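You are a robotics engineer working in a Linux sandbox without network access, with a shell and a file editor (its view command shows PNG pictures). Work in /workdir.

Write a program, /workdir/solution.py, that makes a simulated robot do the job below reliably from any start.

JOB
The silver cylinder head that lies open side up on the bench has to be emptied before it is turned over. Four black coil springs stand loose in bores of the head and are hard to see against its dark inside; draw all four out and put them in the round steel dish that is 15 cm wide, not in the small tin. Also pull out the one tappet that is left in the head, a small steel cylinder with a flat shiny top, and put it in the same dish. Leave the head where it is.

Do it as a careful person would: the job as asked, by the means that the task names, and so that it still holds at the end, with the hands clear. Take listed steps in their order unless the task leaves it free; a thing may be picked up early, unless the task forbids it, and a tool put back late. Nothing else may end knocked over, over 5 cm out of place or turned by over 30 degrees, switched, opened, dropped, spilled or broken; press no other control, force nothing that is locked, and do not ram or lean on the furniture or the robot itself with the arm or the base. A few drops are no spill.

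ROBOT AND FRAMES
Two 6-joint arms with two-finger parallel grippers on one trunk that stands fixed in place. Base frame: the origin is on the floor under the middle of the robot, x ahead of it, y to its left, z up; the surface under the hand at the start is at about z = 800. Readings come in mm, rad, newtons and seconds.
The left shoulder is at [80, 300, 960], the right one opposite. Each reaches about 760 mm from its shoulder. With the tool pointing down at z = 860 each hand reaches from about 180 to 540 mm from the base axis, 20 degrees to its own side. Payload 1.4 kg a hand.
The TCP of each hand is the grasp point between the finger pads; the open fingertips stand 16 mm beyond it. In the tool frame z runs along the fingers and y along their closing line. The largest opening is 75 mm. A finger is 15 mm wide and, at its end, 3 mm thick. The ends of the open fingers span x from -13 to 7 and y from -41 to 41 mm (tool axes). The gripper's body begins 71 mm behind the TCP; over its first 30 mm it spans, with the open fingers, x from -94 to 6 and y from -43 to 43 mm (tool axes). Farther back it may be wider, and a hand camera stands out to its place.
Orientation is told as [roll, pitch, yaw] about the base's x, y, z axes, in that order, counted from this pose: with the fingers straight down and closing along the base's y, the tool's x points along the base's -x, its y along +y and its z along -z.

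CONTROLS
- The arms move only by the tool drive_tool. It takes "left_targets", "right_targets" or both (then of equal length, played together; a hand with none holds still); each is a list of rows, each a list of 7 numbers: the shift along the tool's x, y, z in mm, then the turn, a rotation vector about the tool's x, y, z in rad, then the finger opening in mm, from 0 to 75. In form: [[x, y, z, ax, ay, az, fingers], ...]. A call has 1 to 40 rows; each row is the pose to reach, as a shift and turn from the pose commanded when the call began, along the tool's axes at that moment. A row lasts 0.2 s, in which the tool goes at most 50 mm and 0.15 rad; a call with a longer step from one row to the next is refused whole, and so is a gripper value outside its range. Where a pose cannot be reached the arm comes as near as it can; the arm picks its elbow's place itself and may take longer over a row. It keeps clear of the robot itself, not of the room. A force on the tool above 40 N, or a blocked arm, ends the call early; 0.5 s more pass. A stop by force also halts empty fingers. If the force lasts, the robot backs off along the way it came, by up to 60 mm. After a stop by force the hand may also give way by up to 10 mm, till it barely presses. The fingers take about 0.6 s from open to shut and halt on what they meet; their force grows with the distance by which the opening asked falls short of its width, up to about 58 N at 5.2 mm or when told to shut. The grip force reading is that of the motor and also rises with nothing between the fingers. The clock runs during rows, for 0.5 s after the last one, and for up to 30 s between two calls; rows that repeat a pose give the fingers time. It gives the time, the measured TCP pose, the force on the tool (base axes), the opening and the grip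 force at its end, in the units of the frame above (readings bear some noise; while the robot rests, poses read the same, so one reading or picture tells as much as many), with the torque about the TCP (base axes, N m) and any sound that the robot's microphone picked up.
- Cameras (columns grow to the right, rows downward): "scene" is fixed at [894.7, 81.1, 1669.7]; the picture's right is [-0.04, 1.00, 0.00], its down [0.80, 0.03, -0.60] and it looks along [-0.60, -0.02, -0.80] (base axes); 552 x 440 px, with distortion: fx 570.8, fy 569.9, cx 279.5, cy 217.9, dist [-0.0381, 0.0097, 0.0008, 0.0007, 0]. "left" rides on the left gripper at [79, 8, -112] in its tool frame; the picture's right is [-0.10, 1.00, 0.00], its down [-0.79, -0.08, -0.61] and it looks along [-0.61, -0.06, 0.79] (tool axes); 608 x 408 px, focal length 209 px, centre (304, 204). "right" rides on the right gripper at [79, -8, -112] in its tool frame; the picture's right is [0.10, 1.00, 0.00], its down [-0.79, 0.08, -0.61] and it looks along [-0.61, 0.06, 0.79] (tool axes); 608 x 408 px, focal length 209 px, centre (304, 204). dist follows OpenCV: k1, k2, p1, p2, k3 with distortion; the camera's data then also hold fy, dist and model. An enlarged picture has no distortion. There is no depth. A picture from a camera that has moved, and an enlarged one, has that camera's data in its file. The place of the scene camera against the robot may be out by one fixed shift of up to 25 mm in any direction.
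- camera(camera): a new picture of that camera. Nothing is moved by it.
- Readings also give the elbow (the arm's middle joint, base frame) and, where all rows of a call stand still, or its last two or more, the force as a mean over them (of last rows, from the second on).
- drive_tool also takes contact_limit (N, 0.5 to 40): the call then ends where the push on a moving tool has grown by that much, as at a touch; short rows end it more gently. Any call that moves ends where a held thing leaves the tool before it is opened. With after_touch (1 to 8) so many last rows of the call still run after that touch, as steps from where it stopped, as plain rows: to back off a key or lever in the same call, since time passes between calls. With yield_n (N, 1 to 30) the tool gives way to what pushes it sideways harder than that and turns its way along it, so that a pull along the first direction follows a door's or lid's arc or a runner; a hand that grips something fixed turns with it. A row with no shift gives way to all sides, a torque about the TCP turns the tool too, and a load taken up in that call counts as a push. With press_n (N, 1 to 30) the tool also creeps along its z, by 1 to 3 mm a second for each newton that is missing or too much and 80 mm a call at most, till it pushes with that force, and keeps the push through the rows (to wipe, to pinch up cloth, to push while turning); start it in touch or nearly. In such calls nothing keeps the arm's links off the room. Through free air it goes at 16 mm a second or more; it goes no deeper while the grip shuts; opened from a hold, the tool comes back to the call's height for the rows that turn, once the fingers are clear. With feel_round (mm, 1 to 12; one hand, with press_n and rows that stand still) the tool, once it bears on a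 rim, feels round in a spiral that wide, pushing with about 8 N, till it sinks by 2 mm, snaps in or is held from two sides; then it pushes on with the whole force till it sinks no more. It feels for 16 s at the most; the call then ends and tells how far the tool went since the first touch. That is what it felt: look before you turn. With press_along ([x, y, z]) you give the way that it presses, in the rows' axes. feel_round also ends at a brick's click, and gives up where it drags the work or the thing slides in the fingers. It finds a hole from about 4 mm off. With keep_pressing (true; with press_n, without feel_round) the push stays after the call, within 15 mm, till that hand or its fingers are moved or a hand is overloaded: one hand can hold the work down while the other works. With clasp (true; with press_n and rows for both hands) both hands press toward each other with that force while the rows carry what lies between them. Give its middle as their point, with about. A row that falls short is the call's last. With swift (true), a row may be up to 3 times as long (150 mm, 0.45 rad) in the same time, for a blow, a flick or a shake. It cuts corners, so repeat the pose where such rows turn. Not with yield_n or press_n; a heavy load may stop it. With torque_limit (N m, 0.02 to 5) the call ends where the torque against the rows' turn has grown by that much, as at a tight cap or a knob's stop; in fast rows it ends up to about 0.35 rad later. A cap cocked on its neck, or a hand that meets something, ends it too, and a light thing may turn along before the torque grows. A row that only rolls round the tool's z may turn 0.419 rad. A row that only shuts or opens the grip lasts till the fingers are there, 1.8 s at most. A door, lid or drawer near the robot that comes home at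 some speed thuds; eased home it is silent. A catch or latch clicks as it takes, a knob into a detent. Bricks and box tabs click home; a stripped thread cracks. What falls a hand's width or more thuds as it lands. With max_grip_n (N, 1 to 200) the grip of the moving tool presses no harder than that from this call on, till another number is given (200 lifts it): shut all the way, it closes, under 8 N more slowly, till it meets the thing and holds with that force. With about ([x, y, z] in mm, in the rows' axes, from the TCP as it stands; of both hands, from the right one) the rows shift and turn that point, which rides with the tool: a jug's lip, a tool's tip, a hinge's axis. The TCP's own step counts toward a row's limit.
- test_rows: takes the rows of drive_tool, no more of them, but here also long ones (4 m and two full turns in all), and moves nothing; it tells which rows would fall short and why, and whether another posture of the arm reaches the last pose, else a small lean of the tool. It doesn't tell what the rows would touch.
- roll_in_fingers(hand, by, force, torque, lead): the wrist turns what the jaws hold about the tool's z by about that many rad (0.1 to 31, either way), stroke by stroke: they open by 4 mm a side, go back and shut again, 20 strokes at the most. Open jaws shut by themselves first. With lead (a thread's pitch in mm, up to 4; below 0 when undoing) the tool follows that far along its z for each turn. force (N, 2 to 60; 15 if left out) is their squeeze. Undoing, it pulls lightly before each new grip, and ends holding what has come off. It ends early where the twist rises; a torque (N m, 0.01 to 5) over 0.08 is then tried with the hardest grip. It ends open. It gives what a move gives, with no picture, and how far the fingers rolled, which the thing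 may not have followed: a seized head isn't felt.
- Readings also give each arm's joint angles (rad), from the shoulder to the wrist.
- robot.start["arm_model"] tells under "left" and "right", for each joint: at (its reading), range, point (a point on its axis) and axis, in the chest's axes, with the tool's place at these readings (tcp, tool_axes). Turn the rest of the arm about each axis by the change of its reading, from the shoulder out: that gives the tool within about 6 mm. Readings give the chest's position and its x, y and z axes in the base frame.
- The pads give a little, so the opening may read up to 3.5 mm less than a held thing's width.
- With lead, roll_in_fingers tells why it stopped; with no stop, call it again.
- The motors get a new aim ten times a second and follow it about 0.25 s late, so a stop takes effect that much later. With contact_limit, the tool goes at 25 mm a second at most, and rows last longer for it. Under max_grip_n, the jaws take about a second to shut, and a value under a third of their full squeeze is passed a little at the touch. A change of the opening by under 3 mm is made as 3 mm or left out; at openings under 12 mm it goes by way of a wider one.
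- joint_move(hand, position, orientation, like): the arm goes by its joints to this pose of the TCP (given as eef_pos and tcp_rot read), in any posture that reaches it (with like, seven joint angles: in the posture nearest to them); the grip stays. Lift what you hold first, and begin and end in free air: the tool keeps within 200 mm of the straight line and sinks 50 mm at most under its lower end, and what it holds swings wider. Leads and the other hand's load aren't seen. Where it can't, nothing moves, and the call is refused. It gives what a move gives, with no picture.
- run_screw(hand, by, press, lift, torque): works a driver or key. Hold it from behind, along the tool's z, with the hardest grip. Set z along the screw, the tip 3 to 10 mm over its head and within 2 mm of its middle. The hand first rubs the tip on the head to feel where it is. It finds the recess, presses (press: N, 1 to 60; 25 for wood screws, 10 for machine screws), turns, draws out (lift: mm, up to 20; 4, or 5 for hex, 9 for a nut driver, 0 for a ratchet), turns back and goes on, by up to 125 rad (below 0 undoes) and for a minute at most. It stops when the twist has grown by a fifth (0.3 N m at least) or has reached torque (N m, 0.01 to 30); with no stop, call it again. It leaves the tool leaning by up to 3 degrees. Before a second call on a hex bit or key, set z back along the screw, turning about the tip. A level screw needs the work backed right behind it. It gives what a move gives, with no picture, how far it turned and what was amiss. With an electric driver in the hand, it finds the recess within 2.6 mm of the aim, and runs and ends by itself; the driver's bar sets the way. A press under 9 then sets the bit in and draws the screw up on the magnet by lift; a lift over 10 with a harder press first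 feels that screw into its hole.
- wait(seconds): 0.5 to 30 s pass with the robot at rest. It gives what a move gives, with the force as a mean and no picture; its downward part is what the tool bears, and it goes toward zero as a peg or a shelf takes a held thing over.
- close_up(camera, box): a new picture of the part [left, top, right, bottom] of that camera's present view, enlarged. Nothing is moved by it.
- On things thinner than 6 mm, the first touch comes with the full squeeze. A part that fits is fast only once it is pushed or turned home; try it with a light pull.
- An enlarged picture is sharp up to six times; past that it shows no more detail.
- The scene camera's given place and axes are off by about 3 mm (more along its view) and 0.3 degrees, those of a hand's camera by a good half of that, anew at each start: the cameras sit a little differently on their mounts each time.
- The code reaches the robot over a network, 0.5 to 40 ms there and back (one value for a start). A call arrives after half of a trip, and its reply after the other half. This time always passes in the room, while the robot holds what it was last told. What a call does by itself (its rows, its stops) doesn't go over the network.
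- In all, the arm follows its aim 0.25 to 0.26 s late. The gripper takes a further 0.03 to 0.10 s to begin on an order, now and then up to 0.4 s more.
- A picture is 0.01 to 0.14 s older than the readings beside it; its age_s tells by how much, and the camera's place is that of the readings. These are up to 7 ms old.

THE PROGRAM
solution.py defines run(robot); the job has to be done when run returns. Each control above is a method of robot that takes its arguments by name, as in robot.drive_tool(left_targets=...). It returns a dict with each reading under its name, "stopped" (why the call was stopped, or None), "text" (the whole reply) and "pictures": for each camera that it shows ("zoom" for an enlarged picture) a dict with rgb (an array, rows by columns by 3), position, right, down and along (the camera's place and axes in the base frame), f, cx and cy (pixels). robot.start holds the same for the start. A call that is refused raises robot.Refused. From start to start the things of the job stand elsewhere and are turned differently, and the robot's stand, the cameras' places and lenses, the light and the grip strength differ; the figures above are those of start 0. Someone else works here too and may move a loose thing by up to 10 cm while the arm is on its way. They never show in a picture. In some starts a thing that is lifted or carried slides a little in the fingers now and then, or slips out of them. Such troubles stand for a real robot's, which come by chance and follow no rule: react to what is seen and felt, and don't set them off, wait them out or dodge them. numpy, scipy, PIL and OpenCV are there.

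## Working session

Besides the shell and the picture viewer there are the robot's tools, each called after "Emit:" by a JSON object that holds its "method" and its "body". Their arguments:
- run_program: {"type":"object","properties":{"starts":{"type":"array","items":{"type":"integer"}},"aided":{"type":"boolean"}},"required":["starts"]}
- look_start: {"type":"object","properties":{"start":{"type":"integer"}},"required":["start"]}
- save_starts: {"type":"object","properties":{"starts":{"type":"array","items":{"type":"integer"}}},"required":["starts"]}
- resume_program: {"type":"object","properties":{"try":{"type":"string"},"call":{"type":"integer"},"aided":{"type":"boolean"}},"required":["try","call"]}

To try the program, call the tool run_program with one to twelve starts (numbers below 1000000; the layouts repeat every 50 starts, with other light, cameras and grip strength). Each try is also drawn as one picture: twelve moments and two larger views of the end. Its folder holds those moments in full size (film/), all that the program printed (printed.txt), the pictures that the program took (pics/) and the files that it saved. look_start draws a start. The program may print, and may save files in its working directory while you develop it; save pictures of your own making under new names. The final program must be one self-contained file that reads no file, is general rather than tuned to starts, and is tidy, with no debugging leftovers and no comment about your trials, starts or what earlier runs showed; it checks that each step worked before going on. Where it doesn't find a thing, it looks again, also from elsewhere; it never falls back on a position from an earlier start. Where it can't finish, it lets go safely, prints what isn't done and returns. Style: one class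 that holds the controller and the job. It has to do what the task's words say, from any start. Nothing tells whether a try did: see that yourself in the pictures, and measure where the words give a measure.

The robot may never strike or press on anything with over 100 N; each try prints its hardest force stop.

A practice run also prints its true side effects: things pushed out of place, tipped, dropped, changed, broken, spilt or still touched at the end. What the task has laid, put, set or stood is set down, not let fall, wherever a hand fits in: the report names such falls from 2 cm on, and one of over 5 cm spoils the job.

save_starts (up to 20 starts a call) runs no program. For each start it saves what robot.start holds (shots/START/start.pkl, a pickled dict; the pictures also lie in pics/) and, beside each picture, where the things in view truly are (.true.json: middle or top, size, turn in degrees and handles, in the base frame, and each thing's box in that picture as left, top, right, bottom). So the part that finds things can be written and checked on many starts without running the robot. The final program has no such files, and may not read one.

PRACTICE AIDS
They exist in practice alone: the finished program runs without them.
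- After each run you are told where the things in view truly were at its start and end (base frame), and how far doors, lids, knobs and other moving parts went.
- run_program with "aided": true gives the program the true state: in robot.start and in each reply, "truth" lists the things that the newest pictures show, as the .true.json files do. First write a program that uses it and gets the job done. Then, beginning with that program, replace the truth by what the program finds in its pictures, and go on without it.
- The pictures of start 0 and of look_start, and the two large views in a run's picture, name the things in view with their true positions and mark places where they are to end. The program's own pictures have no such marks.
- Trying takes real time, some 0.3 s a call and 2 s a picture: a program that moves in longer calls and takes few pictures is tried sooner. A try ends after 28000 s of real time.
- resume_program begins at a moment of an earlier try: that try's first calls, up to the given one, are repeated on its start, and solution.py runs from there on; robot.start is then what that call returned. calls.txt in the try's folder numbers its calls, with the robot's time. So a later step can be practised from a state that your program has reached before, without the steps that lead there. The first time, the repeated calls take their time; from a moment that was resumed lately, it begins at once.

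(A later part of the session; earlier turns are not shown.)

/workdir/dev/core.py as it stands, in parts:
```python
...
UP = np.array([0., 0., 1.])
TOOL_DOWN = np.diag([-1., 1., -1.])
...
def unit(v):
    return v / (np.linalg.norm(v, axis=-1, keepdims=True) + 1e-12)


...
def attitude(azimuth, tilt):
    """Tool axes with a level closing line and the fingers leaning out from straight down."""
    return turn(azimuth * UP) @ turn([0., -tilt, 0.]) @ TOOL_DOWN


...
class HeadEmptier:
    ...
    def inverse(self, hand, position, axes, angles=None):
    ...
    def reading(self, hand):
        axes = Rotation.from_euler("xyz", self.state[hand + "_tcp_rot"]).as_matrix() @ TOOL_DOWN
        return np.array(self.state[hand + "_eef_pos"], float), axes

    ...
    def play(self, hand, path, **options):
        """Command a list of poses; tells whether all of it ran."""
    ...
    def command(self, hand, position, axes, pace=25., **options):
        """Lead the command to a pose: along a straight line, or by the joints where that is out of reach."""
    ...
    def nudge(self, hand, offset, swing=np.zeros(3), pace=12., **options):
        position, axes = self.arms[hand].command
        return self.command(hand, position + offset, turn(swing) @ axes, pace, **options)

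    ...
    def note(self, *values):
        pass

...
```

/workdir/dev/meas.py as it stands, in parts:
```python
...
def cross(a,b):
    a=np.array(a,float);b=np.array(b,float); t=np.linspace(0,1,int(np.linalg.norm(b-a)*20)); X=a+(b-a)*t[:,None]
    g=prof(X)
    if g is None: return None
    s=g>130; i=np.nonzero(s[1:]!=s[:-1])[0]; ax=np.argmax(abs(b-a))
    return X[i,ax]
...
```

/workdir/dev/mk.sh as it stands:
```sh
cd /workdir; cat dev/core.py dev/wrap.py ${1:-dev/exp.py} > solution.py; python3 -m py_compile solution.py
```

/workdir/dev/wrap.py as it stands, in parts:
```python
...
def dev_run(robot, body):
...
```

View /workdir/dev/v.png

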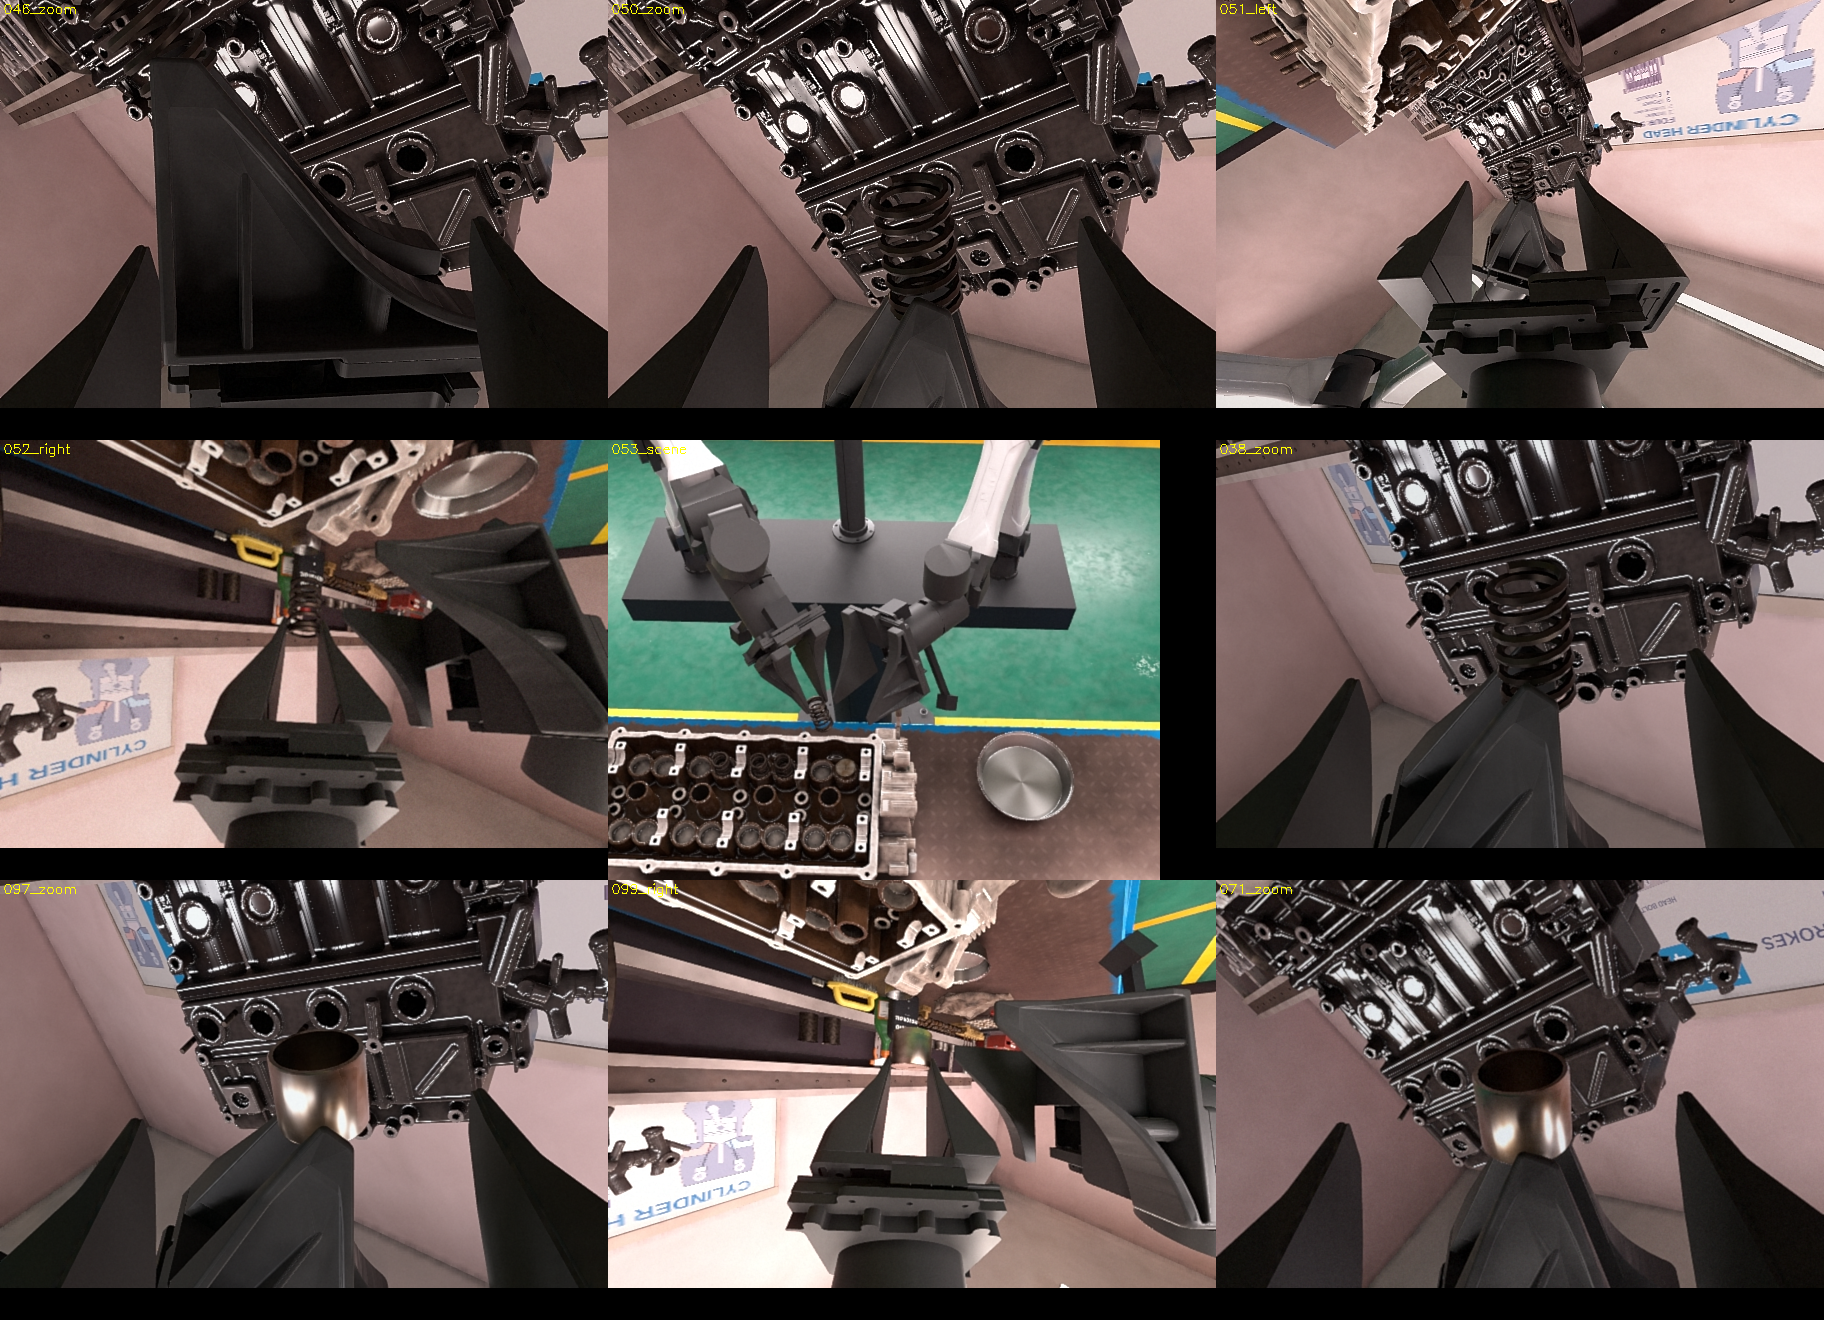

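```bash
cd /workdir/dev; cat > hs.py <<'E'
import pickle,numpy as np,itertools
from core import *
class R: pass
r=R(); r.start=pickle.load(open('../shots/0/start.pkl','rb'))
j=HeadEmptier(r)
print(j.arms['left'].limits, j.arms['left'].at, j.arms['left'].points, j.arms['left'].tcp)
def holding(b,u,th):
    z=np.cos(th)*b+np.sin(th)*u; x=np.sin(th)*b-np.cos(th)*u
    return np.column_stack([x,np.cross(z,x),z])
def margin(h,p,A):
    best=-9;bq=None
    arm=j.arms[h]
    for seed in (None,):
        q=j.inverse(h,p,A,seed)
        if q is None: continue
        lo,hi=arm.limits.T
        m=min((q-lo).min(),(hi-q).min(),q[2]-0.5)
        if m>best: best,bq=m,q
    return best,bq
res=[]
for M in [(480,0,1100),(480,0,1200),(480,-60,1150),(480,60,1150)]:
  M=np.array(M,float)
  for az in (50,70,90,110):
    for el in (-60,-45,-30,-15,0,15):
      a=np.array([np.cos(np.radians(el))*np.cos(np.radians(az)),np.cos(np.radians(el))*np.sin(np.radians(az)),np.sin(np.radians(el))])
      e1=unit(np.cross(a,UP)); e2=np.cross(e1,a)
      for al in (30,45,60,75,90):
        ur=np.cos(np.radians(al))*e1+np.sin(np.radians(al))*e2
        ug=np.cross(a,ur)
        if ug@e1<0: ug=-ug
        if al==90 and ug@e1<0: ug=-ug
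        mg=[margin('right',M-a*10,holding(a,ug,t)) for t in (0.45,0.9)]
        if min(m[0] for m in mg)<0.1: continue
        for thr in (0.6,0.9):
          L=holding(-a,ur,thr); ml=margin('left',M+a*10,L)
          v=L@np.array([-.58,0,.82])
          res.append((min(mg[0][0],mg[1][0],ml[0]),np.degrees(np.arcsin(v[2])),np.degrees(np.arctan2(v[1],v[0])),tuple(M),az,el,al,thr,mg[0][1],mg[1][1],ml[1]))
np.set_printoptions(precision=2,suppress=True,linewidth=250)
for lo in (30,45,60):
  print('elev >',lo)
  for x in sorted([x for x in res if x[1]>lo],key=lambda x:-x[0])[:8]: print('%.2f elev %.0f az %.0f'%x[:3],np.array(x[3]),*x[4:])
E
time python3 hs.py
```

```text
[[-2.58309  3.01942]
 [-1.53589  2.05949]
 [ 0.03491  3.05433]
 [-1.53589  1.53589]
 [ 0.03491  3.10669]
 [-2.05949  2.05949]] [-0.00559  0.4667   1.62787  1.04336  1.56434 -0.00506] [[  60.1  299.9  919.4]
 [  80.1  300.   960.3]
 [ 198.9  300.7 1196.1]
 [ 441.   302.  1125.5]
 [ 480.8  302.3 1051.6]
 [ 441.4  301.8 1016.2]] [397.9 301.  885. ]
elev > 30
0.29 elev 55 az -17 [ 480.    0. 1200.] 110 0 60 0.6 [0.26 0.62 0.85 0.73 0.38 1.45] [0.33 0.33 1.17 0.61 0.88 1.56] [ 0.42  0.21  2.04 -1.24  1.16  0.86]
0.28 elev 42 az -28 [ 480.  -60. 1150.] 90 0 45 0.6 [0.15 0.26 1.55 0.37 0.57 1.77] [0.26 0.13 1.5  0.62 1.09 1.78] [ 0.46  0.46  1.86 -1.25  0.97  1.18]
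0.23 elev 30 az -4 [ 480.  -60. 1150.] 90 0 30 0.9 [0.15 0.33 1.39 0.67 0.54 1.83] [0.25 0.29 1.18 1.01 1.04 1.82] [ 0.57  0.36  2.03 -1.23  1.41  1.29]
0.23 elev 42 az -8 [ 480.   60. 1150.] 110 0 45 0.6 [0.38 0.73 0.81 0.77 0.47 1.62] [0.45 0.54 0.93 0.84 0.98 1.66] [ 0.28  0.16  2.26 -1.31  1.12  1.09]
0.17 elev 42 az -8 [ 480.  -60. 1150.] 110 0 45 0.6 [0.14 0.77 0.67 1.35 0.33 1.1 ] [0.19 0.4  1.1  0.96 0.79 1.41] [ 0.58  0.32  2.04 -1.21  1.4   0.96]
0.16 elev 55 az -17 [ 480.  -60. 1150.] 110 0 60 0.6 [0.14 0.57 1.07 0.81 0.28 1.19] [0.18 0.23 1.47 0.47 0.76 1.45] [ 0.56  0.39  2.01 -1.37  1.28  0.78]
0.16 elev 42 az -28 [ 480.    0. 1200.] 90 0 45 0.6 [0.3  0.32 1.3  0.45 0.69 1.9 ] [0.41 0.26 1.14 0.8  1.22 1.88] [ 0.33  0.32  1.86 -1.17  0.86  1.27]
0.14 elev 55 az -90 [ 480.    0. 1200.] 90 15 90 0.6 [ 0.32  0.3   1.84 -0.9   0.81  1.92] [ 0.46  0.07  2.03 -0.7   1.38  1.81] [ 0.28  0.5   1.56 -1.4   0.43  0.86]
elev > 45
0.29 elev 55 az -17 [ 480.    0. 1200.] 110 0 60 0.6 [0.26 0.62 0.85 0.73 0.38 1.45] [0.33 0.33 1.17 0.61 0.88 1.56] [ 0.42  0.21  2.04 -1.24  1.16  0.86]
0.16 elev 55 az -17 [ 480.  -60. 1150.] 110 0 60 0.6 [0.14 0.57 1.07 0.81 0.28 1.19] [0.18 0.23 1.47 0.47 0.76 1.45] [ 0.56  0.39  2.01 -1.37  1.28  0.78]
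0.14 elev 55 az -90 [ 480.    0. 1200.] 90 15 90 0.6 [ 0.32  0.3   1.84 -0.9   0.81  1.92] [ 0.46  0.07  2.03 -0.7   1.38  1.81] [ 0.28  0.5   1.56 -1.4   0.43  0.86]
0.13 elev 45 az -4 [ 480.    0. 1200.] 90 0 45 0.9 [0.3  0.32 1.3  0.45 0.69 1.9 ] [0.41 0.26 1.14 0.8  1.22 1.88] [ 0.41  0.31  2.03 -1.4   1.22  1.26]
0.13 elev 65 az -35 [ 480.    0. 1200.] 110 0 75 0.6 [0.26 0.51 1.14 0.24 0.37 1.51] [0.33 0.21 1.49 0.14 0.88 1.56] [ 0.39  0.29  2.   -1.41  1.04  0.71]
0.13 elev 55 az -37 [ 480.    0. 1200.] 90 0 60 0.6 [0.3  0.26 1.45 0.2  0.72 1.8 ] [0.43 0.12 1.46 0.42 1.29 1.79] [ 0.32  0.42  1.81 -1.41  0.8   1.19]
0.08 elev 55 az -37 [ 480.  -60. 1150.] 90 0 60 0.6 [0.15 0.22 1.68 0.07 0.59 1.71] [0.27 0.02 1.76 0.24 1.14 1.72] [ 0.45  0.56  1.79 -1.46  0.9   1.07]
0.03 elev 65 az -35 [ 480.  -60. 1150.] 110 0 75 0.6 [0.13 0.46 1.37 0.22 0.25 1.35] [ 0.18  0.16  1.74 -0.02  0.73  1.5 ] [ 0.53  0.46  1.97 -1.5   1.14  0.61]
elev > 60
0.13 elev 65 az -35 [ 480.    0. 1200.] 110 0 75 0.6 [0.26 0.51 1.14 0.24 0.37 1.51] [0.33 0.21 1.49 0.14 0.88 1.56] [ 0.39  0.29  2.   -1.41  1.04  0.71]
0.03 elev 65 az -35 [ 480.  -60. 1150.] 110 0 75 0.6 [0.13 0.46 1.37 0.22 0.25 1.35] [ 0.18  0.16  1.74 -0.02  0.73  1.5 ] [ 0.53  0.46  1.97 -1.5   1.14  0.61]
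-0.00 elev 70 az -70 [ 480.    0. 1200.] 110 0 90 0.6 [ 0.26  0.47  1.32 -0.22  0.36  1.57] [ 0.32  0.19  1.7  -0.32  0.88  1.57] [ 0.37  0.36  1.94 -1.54  0.9   0.58]
-0.06 elev 70 az -70 [ 480.  -60. 1150.] 110 0 90 0.6 [ 0.13  0.44  1.56 -0.44  0.24  1.57] [ 0.17  0.17  1.93 -0.52  0.73  1.57] [ 0.5   0.52  1.91 -1.6   1.    0.46]
-0.08 elev 60 az 14 [ 480.    0. 1200.] 110 0 60 0.9 [0.26 0.62 0.85 0.73 0.38 1.45] [0.33 0.33 1.17 0.61 0.88 1.56] [ 0.51  0.34  2.1  -1.62  1.46  0.85]
-0.09 elev 65 az -55 [ 480.    0. 1200.] 90 0 75 0.6 [ 0.3   0.24  1.56 -0.06  0.75  1.68] [0.44 0.04 1.7  0.04 1.33 1.69] [ 0.31  0.52  1.71 -1.62  0.73  1.12]
-0.10 elev 65 az -55 [ 480.  -60. 1150.] 90 0 75 0.6 [ 0.16  0.2   1.79 -0.22  0.6   1.64] [ 0.28 -0.03  1.97 -0.14  1.17  1.65] [ 0.43  0.66  1.7  -1.63  0.81  0.98]
-0.14 elev 60 az -6 [ 480.    0. 1200.] 90 0 60 0.9 [0.3  0.26 1.45 0.2  0.72 1.8 ] [0.43 0.12 1.46 0.42 1.29 1.79] [ 0.39  0.47  1.93 -1.68  1.13  1.2 ]/workdir/dev/hs.py:37: RuntimeWarning: invalid value encountered in arcsin
  res.append((min(mg[0][0],mg[1][0],ml[0]),np.degrees(np.arcsin(v[2])),np.degrees(np.arctan2(v[1],v[0])),tuple(M),az,el,al,thr,mg[0][1],mg[1][1],ml[1]))

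real	0m7.549s
user	0m7.513s
sys	0m0.088s
```

```bash
cd /workdir/dev; cat > hs2.py <<'E'
import pickle,numpy as np,json,glob
from core import *
class R: pass
r=R(); r.start=pickle.load(open('../shots/0/start.pkl','rb'))
j=HeadEmptier(r)
np.set_printoptions(precision=2,suppress=True,linewidth=250)
for x in (330,380,430,500,560,600,640,680,700,720,740,760):
    row=[]
    for t in np.arange(0,1.3,0.1):
        q=j.inverse('left',np.array([x,300,830.]),attitude(0,t))
        if q is None: row.append('   -   '); continue
        lo,hi=j.arms['left'].limits.T
        row.append('%4.2f/%2.0f'%(q[2],10*min((q-lo)[[0,1,3,4,5]].min(),(hi-q).min())))
    print(x,' '.join(row))
for s in range(30):
    T=json.load(open(f'../shots/{s}/pics/000_scene.true.json'))
    T=T if isinstance(T,list) else T.get('things',T)
    o={}
    for c in('scene','left','right'):
        T=json.load(open(f'../shots/{s}/pics/000_{c}.true.json')); T=T if isinstance(T,list) else T.get('things',T)
        for t in T:
            if 'dish' in t['name'] and 'centre' in t: o['dish']=np.array(t['centre'])
            if 'tappet' in t['name'] and 'centre' in t: o['tap']=np.array(t['centre'])
    print(s,o.get('dish'),o.get('tap'), np.hypot(*(o['dish'][:2]-[60,300])).round() if 'dish' in o else None)
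E
python3 hs2.py; cat ../shots/0/pics/000_scene.true.json | head -c 2500
```

```text
330 2.08/ 8 2.18/ 9 2.28/ 8 2.38/ 7 2.48/ 6 2.58/ 5 2.68/ 4 2.78/ 3 2.88/ 2 2.98/ 1 3.07/-0 3.16/-1 3.23/-2
380 1.83/ 7 1.95/ 8 2.06/10 2.17/ 9 2.28/ 8 2.39/ 7 2.50/ 6 2.60/ 5 2.70/ 4 2.80/ 3 2.89/ 2 2.97/ 1 3.03/ 0
430 1.55/ 6 1.69/ 8 1.82/ 9 1.94/10 2.07/10 2.18/ 9 2.29/ 8 2.40/ 7 2.51/ 5 2.60/ 5 2.69/ 4 2.77/ 3 2.83/ 2
500 1.03/ 4 1.23/ 6 1.41/ 7 1.57/ 9 1.71/11 1.85/12 1.98/11 2.10/10 2.21/ 8 2.31/ 7 2.40/ 7 2.48/ 6 2.54/ 5
560    -    0.49/ 2 0.90/ 5 1.14/ 7 1.34/ 9 1.51/11 1.66/13 1.80/13 1.92/11 2.03/10 2.12/ 9 2.21/ 8 2.27/ 6
600    -       -       -    0.69/ 5 1.00/ 8 1.23/10 1.41/12 1.57/13 1.70/14 1.82/12 1.93/11 2.01/ 9 2.09/ 7
640    -       -       -       -       -    0.83/ 8 1.10/10 1.29/12 1.46/12 1.59/13 1.71/12 1.81/10 1.88/ 8
680    -       -       -       -       -       -    0.57/ 8 0.93/10 1.15/11 1.32/11 1.46/12 1.57/11 1.66/ 9
700    -       -       -       -       -       -       -    0.65/ 9 0.96/10 1.16/11 1.32/11 1.44/11 1.53/10
720    -       -       -       -       -       -       -       -    0.70/ 8 0.97/10 1.16/10 1.30/10 1.40/10
740    -       -       -       -       -       -       -       -       -    0.71/ 8 0.96/ 9 1.13/10 1.25/10
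760    -       -       -       -       -       -       -       -       -       -    0.70/ 8 0.93/ 9 1.08/ 9
0 [497. 301. 821.] [532.  29. 907.] 437.0
1 [597. 214. 821.] [582. -21. 907.] 544.0
2 [531. 214. 821.] [532. -71. 907.] 479.0
3 [497. 199. 821.] [532. -21. 907.] 449.0
4 [601. 281. 821.] [532. -21. 907.] 541.0
5 [523. 295. 821.] [532.  29. 907.] 463.0
6 [702. 303. 821.] [582.  29. 907.] 642.0
7 [536. 162. 821.] [532. -71. 907.] 496.0
8 [473. 205. 821.] [532. -71. 907.] 424.0
9 [652. 179. 821.] [ 532. -121.  907.] 604.0
10 [553. 284. 821.] [582. -21. 907.] 493.0
11 [485. 157. 821.] [482. -71. 907.] 448.0
12 [561. 285. 821.] [482. -21. 907.] 501.0
13 [615. 299. 821.] [532. -21. 907.] 555.0
14 [613. 190. 821.] [582. -71. 907.] 564.0
15 [513. 223. 821.] [582. -71. 907.] 459.0
16 [427. 333. 821.] [482.  29. 907.] 368.0
17 [451. 164. 821.] [532. -71. 907.] 414.0
18 [705. 200. 821.] [582. -21. 907.] 653.0
19 [469. 282. 821.] [532. -21. 907.] 409.0
20 [671. 249. 821.] [582. -71. 907.] 613.0
21 [520. 177. 821.] [582. -21. 907.] 476.0
22 [538. 267. 821.] [482. -21. 907.] 479.0
23 [741. 183. 821.] [582. -71. 907.] 691.0
24 [580. 288. 821.] [532.  29. 907.] 520.0
25 [685. 211. 821.] [532. -21. 907.] 631.0
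26 [514. 210. 821.] [532. -21. 907.] 463.0
27 [556. 171. 821.] [532. -71. 907.] 513.0
28 [687. 289. 821.] [532.  29. 907.] 627.0
29 [617. 292. 821.] [532. -21. 907.] 557.0
{"time_s": 0.0, "things": [{"name": "valve spring", "centre": [533.0, -146.0, 916.0], "size": [22.0, 22.0, 43.0], "yaw": -90.0, "tilt": 0, "foot_top_z": [894.0, 937.0], "box": [103, 312, 126, 336]}, {"name": "spring dish", "top": [497.0, 301.0, 814.0], "size": [94.0, 94.0], "yaw": 178.0}, {"name": "valve spring", "centre": [533.0, -92.0, 916.0], "size": [22.0, 22.0, 43.0], "yaw": -90.0, "tilt": 0, "foot_top_z": [895.0, 938.0], "box": [142, 313, 162, 338]}, {"name": "valve spring", "centre": [533.0, -58.0, 916.0], "size": [22.0, 22.0, 43.0], "yaw": -90.0, "tilt": 0, "foot_top_z": [895.0, 938.0], "box": [166, 314, 186, 338]}, {"name": "valve spring", "centre": [533.0, -6.0, 916.0], "size": [22.0, 22.0, 43.0], "yaw": -90.0, "tilt": 0, "foot_top_z": [895.0, 938.0], "box": [203, 314, 223, 340]}, {"name": "number one tappet", "centre": [532.0, 29.0, 907.0], "size": [28.0, 28.0, 24.0], "yaw": -90.0, "tilt": 0, "foot_top_z": [895.0, 919.0], "box": [227, 319, 248, 340]}, {"name": "spring dish", "centre": [497.0, 301.0, 821.0], "size": [150.0, 146.0, 42.0], "yaw": 178.0, "tilt": 0, "foot_top_z": [800.0, 842.0], "box": [369, 295, 466, 381]}, {"name": "twin-cam cylinder head", "centre": [538.0, -120.0, 880.0], "size": [501.0, 306.0, 162.0], "yaw": -90.0, "tilt": 0, "foot_top_z": [799.0, 962.0], "box": [-2, 247, 309, 441]}]}
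```

```bash
cd /workdir/dev; cat > seq.py <<'E'
import pickle,sys,numpy as np
from core import *
np.set_printoptions(precision=1,suppress=True,linewidth=250)
L=pickle.load(open(f'../runs/{sys.argv[1]}/log.pkl','rb')); a,b=int(sys.argv[2]),int(sys.argv[3]); h=sys.argv[4] if len(sys.argv)>4 else 'right'
prev=None
for e in L:
    r=e['reply']
    if h+'_eef_pos' not in r: continue
    p=np.array(r[h+'_eef_pos']);q=np.array(r[h+'_joint angles'])[[0,1,3,4,5,6]]
    if prev is not None and a<=e['n']<=b and e['call']=='drive_tool' and h+'_targets' in e['kw']:
        A=Rotation.from_euler('xyz',prev[2]).as_matrix()@TOOL_DOWN
        row=np.array(e['kw'][h+'_targets'][-1])
        print(e['n'],len(e['kw'][h+'_targets']),'cmd',A@row[:3],1000*A@row[3:6],'moved',p-prev[0],'dq',1000*(q-prev[1]),'F',np.array(r[h+'_ft_force']))
    prev=(p,q,r[h+'_tcp_rot'])
E
python3 seq.py 008_start0 9 36; echo; python3 seq.py 008_start6 47 78
```

```text
9 7 cmd [ 45.6  79.1 -72.7] [ 79.1 -81.2  78.5] moved [ 44.5  79.1 -68.3] dq [  87.  155.   69. -330.  -26.   23.] F [0.7 0.  2. ]
11 4 cmd [ 12.5   8.2 -25. ] [-0.3 -0.6 -1.3] moved [ 11.9   8.6 -26.6] dq [  2.  63.  -6. -54.   2.   0.] F [-1.7 -1.4  0.2]
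12 2 cmd [ 0.9  3.7 -9.1] [0. 0. 0.] moved [ 2.7  4.3 -4.3] dq [  5.   5.  14. -32.   0.   3.] F [ 0.  -1.1  2.3]
13 1 cmd [-1.7 -0.6 -4.8] [0. 0. 0.] moved [ -1.9  -0.3 -11.6] dq [  2.  -5.  51. -35.   2.   0.] F [7.4 4.3 3.3]
14 1 cmd [ 0.1 -0.3  6.8] [0. 0. 0.] moved [-1.  -0.1  2.4] dq [  0.   3. -18.  20.   0.   0.] F [-4.9 -4.  -2.1]
15 1 cmd [ 1.1 -0.2  4.4] [0. 0. 0.] moved [1.8 1.  9.6] dq [  0.   4. -36.  21.  -2.   0.] F [-5.9 -3.5 -3.2]
16 1 cmd [-0.6 -1.2 -5.2] [0. 0. 0.] moved [-0.6 -1.1 -7.1] dq [  0.  -5.  31. -21.   2.   0.] F [3.  1.9 1.9]
17 1 cmd [-0.1 -0.1  1.9] [0. 0. 0.] moved [-0.4 -0.5  0.2] dq [ 0.  1. -2.  5. -2.  0.] F [4.5 2.9 0.9]
19 1 cmd [0.2 0.4 2.4] [0. 0. 0.] moved [-0.4  0.1  0.6] dq [ 0.  2. -7.  5.  0.  0.] F [-4.3 -3.  -2.6]
20 1 cmd [0.6 0.3 1.8] [0. 0. 0.] moved [1.2 1.2 5.7] dq [  0.   4. -27.  16.   2.   0.] F [-11.   -7.3  -4.1]
21 1 cmd [-0.5 -0.9 -3.9] [0. 0. 0.] moved [ 0.1 -0.3 -2.6] dq [  0.  -4.  15. -12.  -2.   0.] F [2.2 1.9 2.7]
22 1 cmd [-0.7 -0.6 -1.3] [0. 0. 0.] moved [-1.4 -0.6 -5. ] dq [ 0. -2. 21. -9.  2.  0.] F [4.5 2.2 2. ]
23 1 cmd [ 0.7 -0.   3.7] [0. 0. 0.] moved [-0.1 -0.6  1.9] dq [ -2.   4. -14.  12.  -2.   0.] F [-5.6 -3.3 -3.2]
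24 1 cmd [0.8 0.6 1.8] [0. 0. 0.] moved [1.9 1.3 7.5] dq [  0.   3. -31.  16.   0.   0.] F [-9.5 -6.4 -3.6]
26 1 cmd [-0.8 -1.3 -6.5] [0. 0. 0.] moved [ -1.6  -1.5 -11.4] dq [  0.  -5.  50. -33.   0.   0.] F [4.8 2.4 1.5]
27 1 cmd [0.7 0.2 4.9] [0. 0. 0.] moved [ 0.  -0.3  4.1] dq [  0.   4. -21.  19.   0.   0.] F [-5.8 -4.  -2.7]
29 4 cmd [  0.6  -0.1 -15.7] [0. 0. 0.] moved [  1.3   0.7 -12.4] dq [  0.  -6.  58. -56.   0.   0.] F [3.6 1.4 1.6]
30 1 cmd [-0.7 -0.7 -6.3] [0. 0. 0.] moved [ -1.5  -1.1 -11.4] dq [ -2.  -1.  45. -33.   0.   0.] F [3.5 1.7 1. ]
31 1 cmd [0.9 0.4 5.1] [0. 0. 0.] moved [0.6 0.  3.8] dq [  0.   1. -17.  14.   0.   0.] F [-3.6 -1.5 -2.3]
32 1 cmd [0.2 0.4 1.3] [0. 0. 0.] moved [1.5 1.3 4.7] dq [  0.   0. -17.   7.   0.   0.] F [-3.9 -2.1 -2.7]
33 1 cmd [-1.3 -0.9 -3.4] [0. 0. 0.] moved [-0.9 -0.8 -3.8] dq [  0.  -1.  19. -12.   0.   0.] F [4.4 3.6 1.7]
35 2 cmd [0. 0. 0.] [0. 0. 0.] moved [0.  0.4 0. ] dq [ 2.  0.  0. -2.  3.  0.] F [4.7 3.  1. ]
36 9 cmd [ 0.1  0.2 55. ] [0. 0. 0.] moved [-1.2 -1.5 58.9] dq [  -2.   68. -358.  283.   -1.    0.] F [-5.  -2.5 -3.1]

47 10 cmd [-15.1 187.6 -22.2] [ 68.4 -77.  725. ] moved [-13.2 185.1  -9.5] dq [ 243.  239. -302.   23. -346. -321.] F [-8.1 -3.9 -2.8]
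49 4 cmd [  8.6  18.6 -22.2] [-5.1  9.   9.9] moved [  4.7  17.2 -23.2] dq [ 22.  84. -59.  -9.  -3.   5.] F [-6.2 -3.3 -1.3]
50 1 cmd [ 2.4  3.8 -7.4] [0. 0. 0.] moved [ 3.6  4.2 -8.7] dq [  4.  29. -21.  -8.   2.   2.] F [-10.9  -6.   -3.5]
51 1 cmd [-1.2 -0.4  1.3] [0. 0. 0.] moved [0.  0.  0.4] dq [0. 0. 0. 0. 0. 2.] F [-3.8 -3.  -1. ]
52 1 cmd [-1.2 -0.4  0.9] [0. 0. 0.] moved [0.  0.  0.1] dq [ 0. -2.  0.  0.  0.  0.] F [-0.4 -1.2  0. ]
53 1 cmd [-1.2 -0.4  0.8] [0. 0. 0.] moved [-0.2 -0.1 -0.2] dq [ 0.  0.  3. -2.  0. -2.] F [7.8 3.1 1. ]
54 1 cmd [-1.  -0.3  1. ] [0. 0. 0.] moved [-0.8 -0.4 -1.9] dq [0. 0. 5. 0. 0. 0.] F [5.7 2.3 0.7]
55 1 cmd [-0.2  0.1  2.9] [0. 0. 0.] moved [-0.4  0.5 -0.2] dq [ 0.  0. -1.  0.  0.  2.] F [-4.5 -3.4 -2.7]
57 1 cmd [-0.7 -0.   3.7] [0. 0. 0.] moved [-2.4 -0.4 -0.2] dq [ 2. -1.  0. 12.  0.  0.] F [10.7  3.7  1. ]
58 1 cmd [1.7 0.4 3.9] [0. 0. 0.] moved [1.6 0.5 9.6] dq [  0.   1. -37.  24.   0.   0.] F [-2.6 -1.7 -2.2]
59 1 cmd [ 0.  -0.1 -5.7] [0. 0. 0.] moved [ 0.6  0.3 -2. ] dq [  0.  -1.  11. -12.   0.   0.] F [10.3  4.8  3.1]
60 1 cmd [-0.5 -0.4 -3.7] [0. 0. 0.] moved [ -1.7  -1.4 -10. ] dq [ -2.   0.  34. -21.   0.   0.] F [-4.6 -2.4 -1.9]
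61 1 cmd [1.3 1.  6.3] [0. 0. 0.] moved [0.7 1.3 8.4] dq [  2.   1. -31.  23.   0.   0.] F [-10.4  -6.5  -3.7]
62 1 cmd [ 0.5 -0.3 -2.1] [0. 0. 0.] moved [ 0.4 -0.3  1.2] dq [ 0. -1. -2.  0.  0.  0.] F [4.4 2.1 1.4]
64 1 cmd [ 0.9 -0.5 -3. ] [0. 0. 0.] moved [0.9 0.  0. ] dq [-2.  1.  0. -4.  0.  0.] F [-4.8 -2.2 -0.8]
65 1 cmd [ 0.  -0.5 -3. ] [0. 0. 0.] moved [ 1.3  0.  -0.2] dq [  0.  -1.   7. -12.   0.   0.] F [7.1 3.1 2.2]
66 1 cmd [-1.2 -0.5 -2.8] [0. 0. 0.] moved [-1.7 -0.2 -8. ] dq [  0.   0.  26. -15.   0.   0.] F [3.1 1.6 0.3]
67 1 cmd [ 0.5 -0.3  5.2] [0. 0. 0.] moved [-0.7 -1.3 -0.6] dq [-2.  0. -1.  8.  0.  0.] F [-5.4 -2.6 -2.9]
68 1 cmd [1.2 1.  5.8] [0. 0. 0.] moved [ 1.7  2.5 14.5] dq [  4.   1. -51.  30.   0.   0.] F [-10.3  -5.2  -3.4]
69 1 cmd [-0.5 -1.5 -8.7] [0. 0. 0.] moved [ -1.2  -2.9 -13.8] dq [ -4.  -1.  49. -30.   0.   0.] F [0.7 0.3 1. ]
71 6 cmd [  1.8  -0.1 -26.7] [0. 0. 0.] moved [  3.2   1.5 -17.4] dq [  0.  -2.  80. -94.  -2.   0.] F [4.2 2.3 3. ]
72 2 cmd [ -1.1  -1.5 -12.3] [0. 0. 0.] moved [  3.3   0.6 -10.8] dq [ -2.  -4.  58. -75.   3.   0.] F [8.1 3.6 2.3]
73 1 cmd [-4.5 -2.1 -1.6] [-10.4  21.8  -1.2] moved [ 0.2 -1.5 -0.4] dq [-1.  2. -2.  3.  0.  0.] F [-1.8  0.1 -0.8]
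74 1 cmd [-4.6 -0.6 -1.3] [-8.6 19.6  4.2] moved [-2.6  1.   1.4] dq [ 3. -2. -5. 16.  0. -4.] F [6.  3.2 1.7]
75 1 cmd [-2.  -1.6 -2.6] [0. 0. 0.] moved [ 0.2 -0.4  0.3] dq [ -2. -10.  23. -22.   0.   0.] F [11.   6.3  2. ]
77 2 cmd [0. 0. 0.] [0. 0. 0.] moved [-1.9 -1.3 -1.5] dq [-1.  2. -2. 13. -5. -1.] F [-2.4 -0.3 -0.5]
78 9 cmd [-2.9 -1.5 54.9] [0. 0. 0.] moved [-12.2  -6.5  39.2] dq [   0.    1. -194.  255.    2.   -4.] F [-3.3 -1.5 -3.3]
```

```bash
cd /workdir/dev; cat > exp.py <<'E'
def body(j):
    h='right'
    def rep(tag): j.note(tag, j.reading(h)[0]-j.arms[h].command[0], j.state[h+'_ft_force'])
    j.nudge(h,np.array([-20,0,170.]),pace=33.)
    A=attitude(0.55,0.7); p=np.array([560.,-10,1040])
    j.command(h,p+[-10,-10,40],A); rep('start')
    j.command(h,p,A,12.); rep('down40')
    for k in range(3):
        j.state=j.robot.wait(seconds=0.7); rep('wait')
    for k in range(4):
        j.play(h,[j.arms[h].command]); rep('hold1')
    j.play(h,[j.arms[h].command]*10); rep('hold10')
    for k in range(6):
        j.nudge(h,-1.5*UP); rep('d1.5')
    for k in range(4):
        j.nudge(h,-4*UP); rep('d4')
    for k in range(4):
        j.nudge(h,-4*UP,pace=1.); rep('d4slow')
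    j.nudge(h,60*UP); rep('up60')
    for pace in (2.,2.,5.,5.):
        j.nudge(h,-15*UP,pace=pace); rep('d15 pace %g'%pace)
    j.nudge(h,60*UP); rep('up60')
    for k in range(3):
        j.nudge(h,-15*UP,contact_limit=30.); rep('d15 contact')
    for k in range(6):
        j.nudge(h,np.array([-0.5,0.85,0])); rep('side1')
    for k in range(6):
        j.nudge(h,-np.array([-0.5,0.85,0])); rep('side-1')
def run(robot): dev_run(robot,body)
E
sh mk.sh
```

```text
(no output)
```

Emit:
{"method": "run_program", "body": {"starts": [0,6], "aided": true}}

```text
start 0: the program ran to its end; ended at 56 s after 46 calls; force stops 0; side effects: none; picture: runs/009_start0/film.png
truly, at the start (base frame, mm): valve spring middle [533.0, -146.0, 916.0], turned -90.0 degrees; spring dish top [497.0, 301.0, 814.0], turned 178.0 degrees; valve spring middle [533.0, -92.0, 916.0], turned -90.0 degrees; valve spring middle [533.0, -58.0, 916.0], turned -90.0 degrees; valve spring middle [533.0, -6.0, 916.0], turned -90.0 degrees; number one tappet middle [532.0, 29.0, 907.0], turned -90.0 degrees; spring dish middle [497.0, 301.0, 821.0], turned 178.0 degrees; twin-cam cylinder head middle [538.0, -120.0, 880.0], turned -90.0 degrees
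truly, at the end (base frame, mm): valve spring middle [533.0, -146.0, 916.0], turned -90.0 degrees; spring dish top [497.0, 301.0, 814.0], turned 178.0 degrees; valve spring middle [533.0, -92.0, 916.0], turned -90.0 degrees; valve spring middle [533.0, -58.0, 916.0], turned -90.0 degrees; valve spring middle [533.0, -6.0, 916.0], turned -90.0 degrees; number one tappet middle [532.0, 29.0, 907.0], turned -90.0 degrees; spring dish middle [497.0, 301.0, 821.0], turned 178.0 degrees; twin-cam cylinder head middle [538.0, -120.0, 880.0], turned -90.0 degrees

start 6: the program ran to its end; ended at 57 s after 46 calls; force stops 0; side effects: none; picture: runs/009_start6/film.png
truly, at the start (base frame, mm): valve spring middle [583.0, -146.0, 916.0], turned -90.0 degrees; spring dish top [702.0, 303.0, 814.0], turned -22.0 degrees; valve spring middle [583.0, -92.0, 916.0], turned -90.0 degrees; valve spring middle [583.0, -58.0, 916.0], turned -90.0 degrees; valve spring middle [583.0, -6.0, 916.0], turned -90.0 degrees; number one tappet middle [582.0, 29.0, 907.0], turned -90.0 degrees; twin-cam cylinder head middle [588.0, -120.0, 880.0], turned -90.0 degrees; spring dish middle [702.0, 303.0, 821.0], turned -22.0 degrees
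truly, at the end (base frame, mm): valve spring middle [583.0, -146.0, 916.0], turned -90.0 degrees; spring dish top [702.0, 303.0, 814.0], turned -22.0 degrees; valve spring middle [583.0, -92.0, 916.0], turned -90.0 degrees; valve spring middle [583.0, -58.0, 916.0], turned -90.0 degrees; valve spring middle [583.0, -6.0, 916.0], turned -90.0 degrees; number one tappet middle [582.0, 29.0, 907.0], turned -90.0 degrees; twin-cam cylinder head middle [588.0, -120.0, 880.0], turned -90.0 degrees; spring dish middle [702.0, 303.0, 821.0], turned -22.0 degrees
```

```bash
cd /workdir; paste <(cut -c1-75 runs/009_start0/notes.txt) <(cut -c1-75 runs/009_start6/notes.txt) | column -t -s$'\t'
```

```text
bash: column: command not found
```

```bash
cd /workdir; paste <(cut -c1-75 runs/009_start0/notes.txt) <(cut -c1-75 runs/009_start6/notes.txt)
```

```text
1 TEXT right hand out of reach, approached as far as the arm can: row 11 (r	1 TEXT right hand out of reach, approached as far as the arm can: row 11 (r
2 TEXT right hand out of reach, approached as far as the arm can: row 14 (r	2 TEXT right hand out of reach, approached as far as the arm can: row 14 (r
2 t=6.1 start [0. 0. 0.] [-1.5 -0.6  1.1]	2 t=6.2 start [0. 0. 0.] [-1.5 -1.   0.5]
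3 TEXT right hand out of reach, approached as far as the arm can: row 5 (ro	3 TEXT right hand out of reach, approached as far as the arm can: row 6 (ro
3 t=7.7 down40 [0. 0. 0.] [-2.7 -3.  -0.8]	3 t=8.0 down40 [0. 0. 0.] [-1.5 -2.5  1.4]
4 t=8.9 wait [0.3 0.2 2.3] [-2.8 -1.3 -0.8]	4 t=9.2 wait [0.  0.1 0.1] [-1.1 -0.9  0.5]
5 t=10.1 wait [0.3 0.3 2.3] [-1.9 -1.3 -0.6]	5 t=10.4 wait [0.  0.1 0.1] [-1.  -1.6  0.9]
6 t=11.3 wait [0.3 0.3 2.4] [-3.  -1.9 -0.5]	6 t=11.7 wait [0.  0.2 0.1] [-1.4 -0.7  0.8]
7 t=12.0 hold1 [0.3 0.4 2.4] [-2.2 -1.6  0.1]	7 t=12.4 hold1 [0.  0.3 0.2] [-0.9 -1.2  0.7]
8 t=12.7 hold1 [0.3 0.4 2.4] [-1.9 -1.7 -1.1]	8 t=13.1 hold1 [0.  0.3 0.2] [-0.7 -0.8  0.7]
9 t=13.4 hold1 [0.3 0.4 2.5] [-0.5 -2.  -0.3]	9 t=13.8 hold1 [0.  0.3 0.2] [-1.  -0.9  0.8]
10 t=14.2 hold1 [0.3 0.4 2.5] [-2.3 -1.6 -0.4]	10 t=14.6 hold1 [0.  0.4 0.2] [-1.2 -1.  -0.1]
11 t=16.7 hold10 [0.3 0.5 2.6] [-2.1 -1.5 -0.4]	11 t=17.1 hold10 [0.1 0.5 0.4] [-0.9 -0.4 -0.6]
12 t=17.4 d1.5 [-0.7 -0.1  0.4] [ 1.  -0.5  0.4]	12 t=17.8 d1.5 [-0.1  1.   1.1] [-1.2 -1.1  0.8]
13 t=18.1 d1.5 [-0.4  0.2 -6.6] [6.4 2.5 1.5]	13 t=18.5 d1.5 [1.5 1.8 1.6] [ 0.2 -1.8  1.5]
14 t=18.8 d1.5 [-0.5  0.4 -5.4] [6.3 2.9 1.8]	14 t=19.2 d1.5 [2.1 2.  2.5] [-0.6 -1.2  0.9]
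15 t=19.5 d1.5 [-1.1  0.3 -9.5] [ 2.3 -0.1 -0.2]	15 t=20.0 d1.5 [  3.5   2.9 -10.3] [6.1 2.5 1.6]
16 t=20.2 d1.5 [-0.5  0.5 -8.2] [5.1 1.9 1.6]	16 t=20.7 d1.5 [  4.2   3.3 -10.2] [5.9 2.8 2.3]
17 t=21.0 d1.5 [-0.6  0.7 -7.7] [11.3  4.8  5. ]	17 t=21.4 d1.5 [  4.1   3.2 -10.4] [4.8 3.3 2.7]
18 t=21.7 d4 [-1.3  0.2 -8.6] [ 0.4 -0.1 -1.2]	18 t=22.1 d4 [ 3.8  3.4 -9.8] [12.2  5.   4.8]
19 t=22.4 d4 [-0.6  0.4 -7.7] [5.5 3.2 3.7]	19 t=22.9 d4 [  3.8   3.4 -10.6] [6.7 2.5 3.1]
20 t=23.1 d4 [-0.5  0.8 -8.6] [7.3 3.1 4. ]	20 t=23.7 d4 [  4.1   3.6 -10. ] [11.3  6.5  5.5]
21 t=23.8 d4 [-0.3  0.9 -8.2] [6.1 2.6 0.5]	21 t=24.4 d4 [ 3.7  3.4 -9.7] [12.2  5.8  5.4]
22 t=25.6 d4slow [-0.7  0.5 -7.4] [6.  3.4 4.1]	22 t=26.1 d4slow [ 4.   4.  -9.5] [12.4  5.6  5.5]
23 t=27.3 d4slow [-0.7  0.4 -8.1] [7.3 3.8 3.3]	23 t=27.9 d4slow [ 3.8  3.5 -9.5] [4.3 2.4 1.8]
24 t=29.0 d4slow [-0.8  0.6 -8.8] [7.1 3.6 3.4]	24 t=29.6 d4slow [ 4.2  3.4 -9. ] [4.1 2.7 1.3]
25 t=30.7 d4slow [-0.8  0.6 -9.1] [6.3 3.3 2.4]	25 t=31.3 d4slow [  4.1   3.1 -10.6] [8.9 5.7 4.1]
26 TEXT right hand out of reach, approached as far as the arm can: row 6 (r	26 TEXT right hand out of reach, approached as far as the arm can: row 5 (r
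26 t=32.5 up60 [0. 0. 0.] [-2.9 -2.2  0.4]	26 t=33.0 up60 [0. 0. 0.] [-4.6 -2.5 -0.9]
27 t=37.0 d15 pace 2 [ -0.2   0.1 -14.8] [5.3 2.6 1.6]	27 t=37.5 d15 pace 2 [  0.    0.4 -10.7] [6.3 2.1 3.3]
28 t=39.5 d15 pace 2 [ -1.2  -0.1 -14.6] [3.9 1.5 2.9]	28 t=40.0 d15 pace 2 [  0.1   0.8 -10.9] [6.6 3.3 3.3]
29 t=40.8 d15 pace 5 [ -0.8  -0.5 -15. ] [6.5 3.8 3.7]	29 t=41.4 d15 pace 5 [ -0.4   0.2 -10.8] [7.4 3.2 2.5]
30 t=42.1 d15 pace 5 [ -1.5  -0.5 -14.6] [7.4 3.4 2.9]	30 t=42.7 d15 pace 5 [ -0.8   0.5 -11.5] [10.9  4.5  3.9]
31 t=44.3 up60 [ 1.8  1.3 -3.5] [-2.3 -2.2  0.5]	31 t=44.6 up60 [-0.89  0.2   0.01] [-3.7 -2.4 -1.5]
32 t=45.5 d15 contact [ -0.3   0.2 -13.2] [11.7  6.2  6.3]	32 t=45.7 d15 contact [  1.    1.5 -11.9] [7.9 4.2 3.6]
33 t=46.6 d15 contact [ -0.3   0.3 -14.9] [8.5 3.5 2.5]	33 t=46.9 d15 contact [  1.    0.7 -11.2] [10.5  5.   5.5]
34 t=47.7 d15 contact [ -1.2  -0.4 -15.4] [7.3 3.3 2.4]	34 t=48.1 d15 contact [ -0.1   0.8 -10.9] [11.2  4.3  4.5]
35 t=48.4 side1 [ -0.9  -0.7 -15.5] [3.6 1.6 0.6]	35 t=48.8 side1 [  0.1   0.1 -10.5] [6.8 3.5 2.2]
36 t=49.1 side1 [ -0.6  -1.5 -15.3] [2.6 0.3 0.3]	36 t=49.6 side1 [  0.2  -0.4 -11.7] [-1.5 -1.7 -1.4]
37 t=49.9 side1 [ -0.6  -1.  -15.2] [2.3 1.9 1.2]	37 t=50.3 side1 [  0.3  -0.4 -11.1] [7.1 2.  1.9]
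38 t=50.6 side1 [ -0.1  -1.9 -15.1] [4.3 1.1 1.2]	38 t=51.1 side1 [  0.5  -0.6 -11.6] [3.7 1.1 0.6]
39 t=51.3 side1 [  0.   -1.5 -15.1] [5.  3.  2.1]	39 t=51.8 side1 [  0.2  -0.5 -11.4] [3.9 1.3 0.5]
40 t=52.0 side1 [ -0.5  -1.4 -15.3] [5.5 3.2 2.8]	40 t=52.5 side1 [  0.5  -0.6 -11.3] [4.  1.6 0.6]
41 t=52.7 side-1 [ -0.9  -0.8 -15.3] [5.9 2.6 1.8]	41 t=53.2 side-1 [  0.1   0.2 -11.3] [ 1.3  0.4 -0.9]
42 t=53.5 side-1 [ -1.4   0.  -15.2] [5.5 2.9 1.7]	42 t=54.0 side-1 [ -0.1   0.4 -11.2] [ 1.1  0.5 -0.4]
43 t=54.2 side-1 [ -1.2   0.2 -15.1] [3.8 1.1 1.1]	43 t=54.7 side-1 [ -0.6   1.4 -11.2] [ 0.5  0.3 -1.1]
44 t=54.9 side-1 [ -1.3   0.5 -15. ] [ 2.   0.3 -0.7]	44 t=55.4 side-1 [ -0.3   0.5 -10.9] [5.2 2.2 0.7]
45 t=55.6 side-1 [ -1.7   0.6 -15. ] [5.2 3.2 1.8]	45 t=56.1 side-1 [ -0.8   1.4 -11.1] [2.3 0.8 0.5]
46 t=56.3 side-1 [ -2.1   1.2 -15. ] [4.4 2.8 1.9]	46 t=56.8 side-1 [ -1.2   1.9 -11. ] [-4.8 -1.9 -2.2]
```

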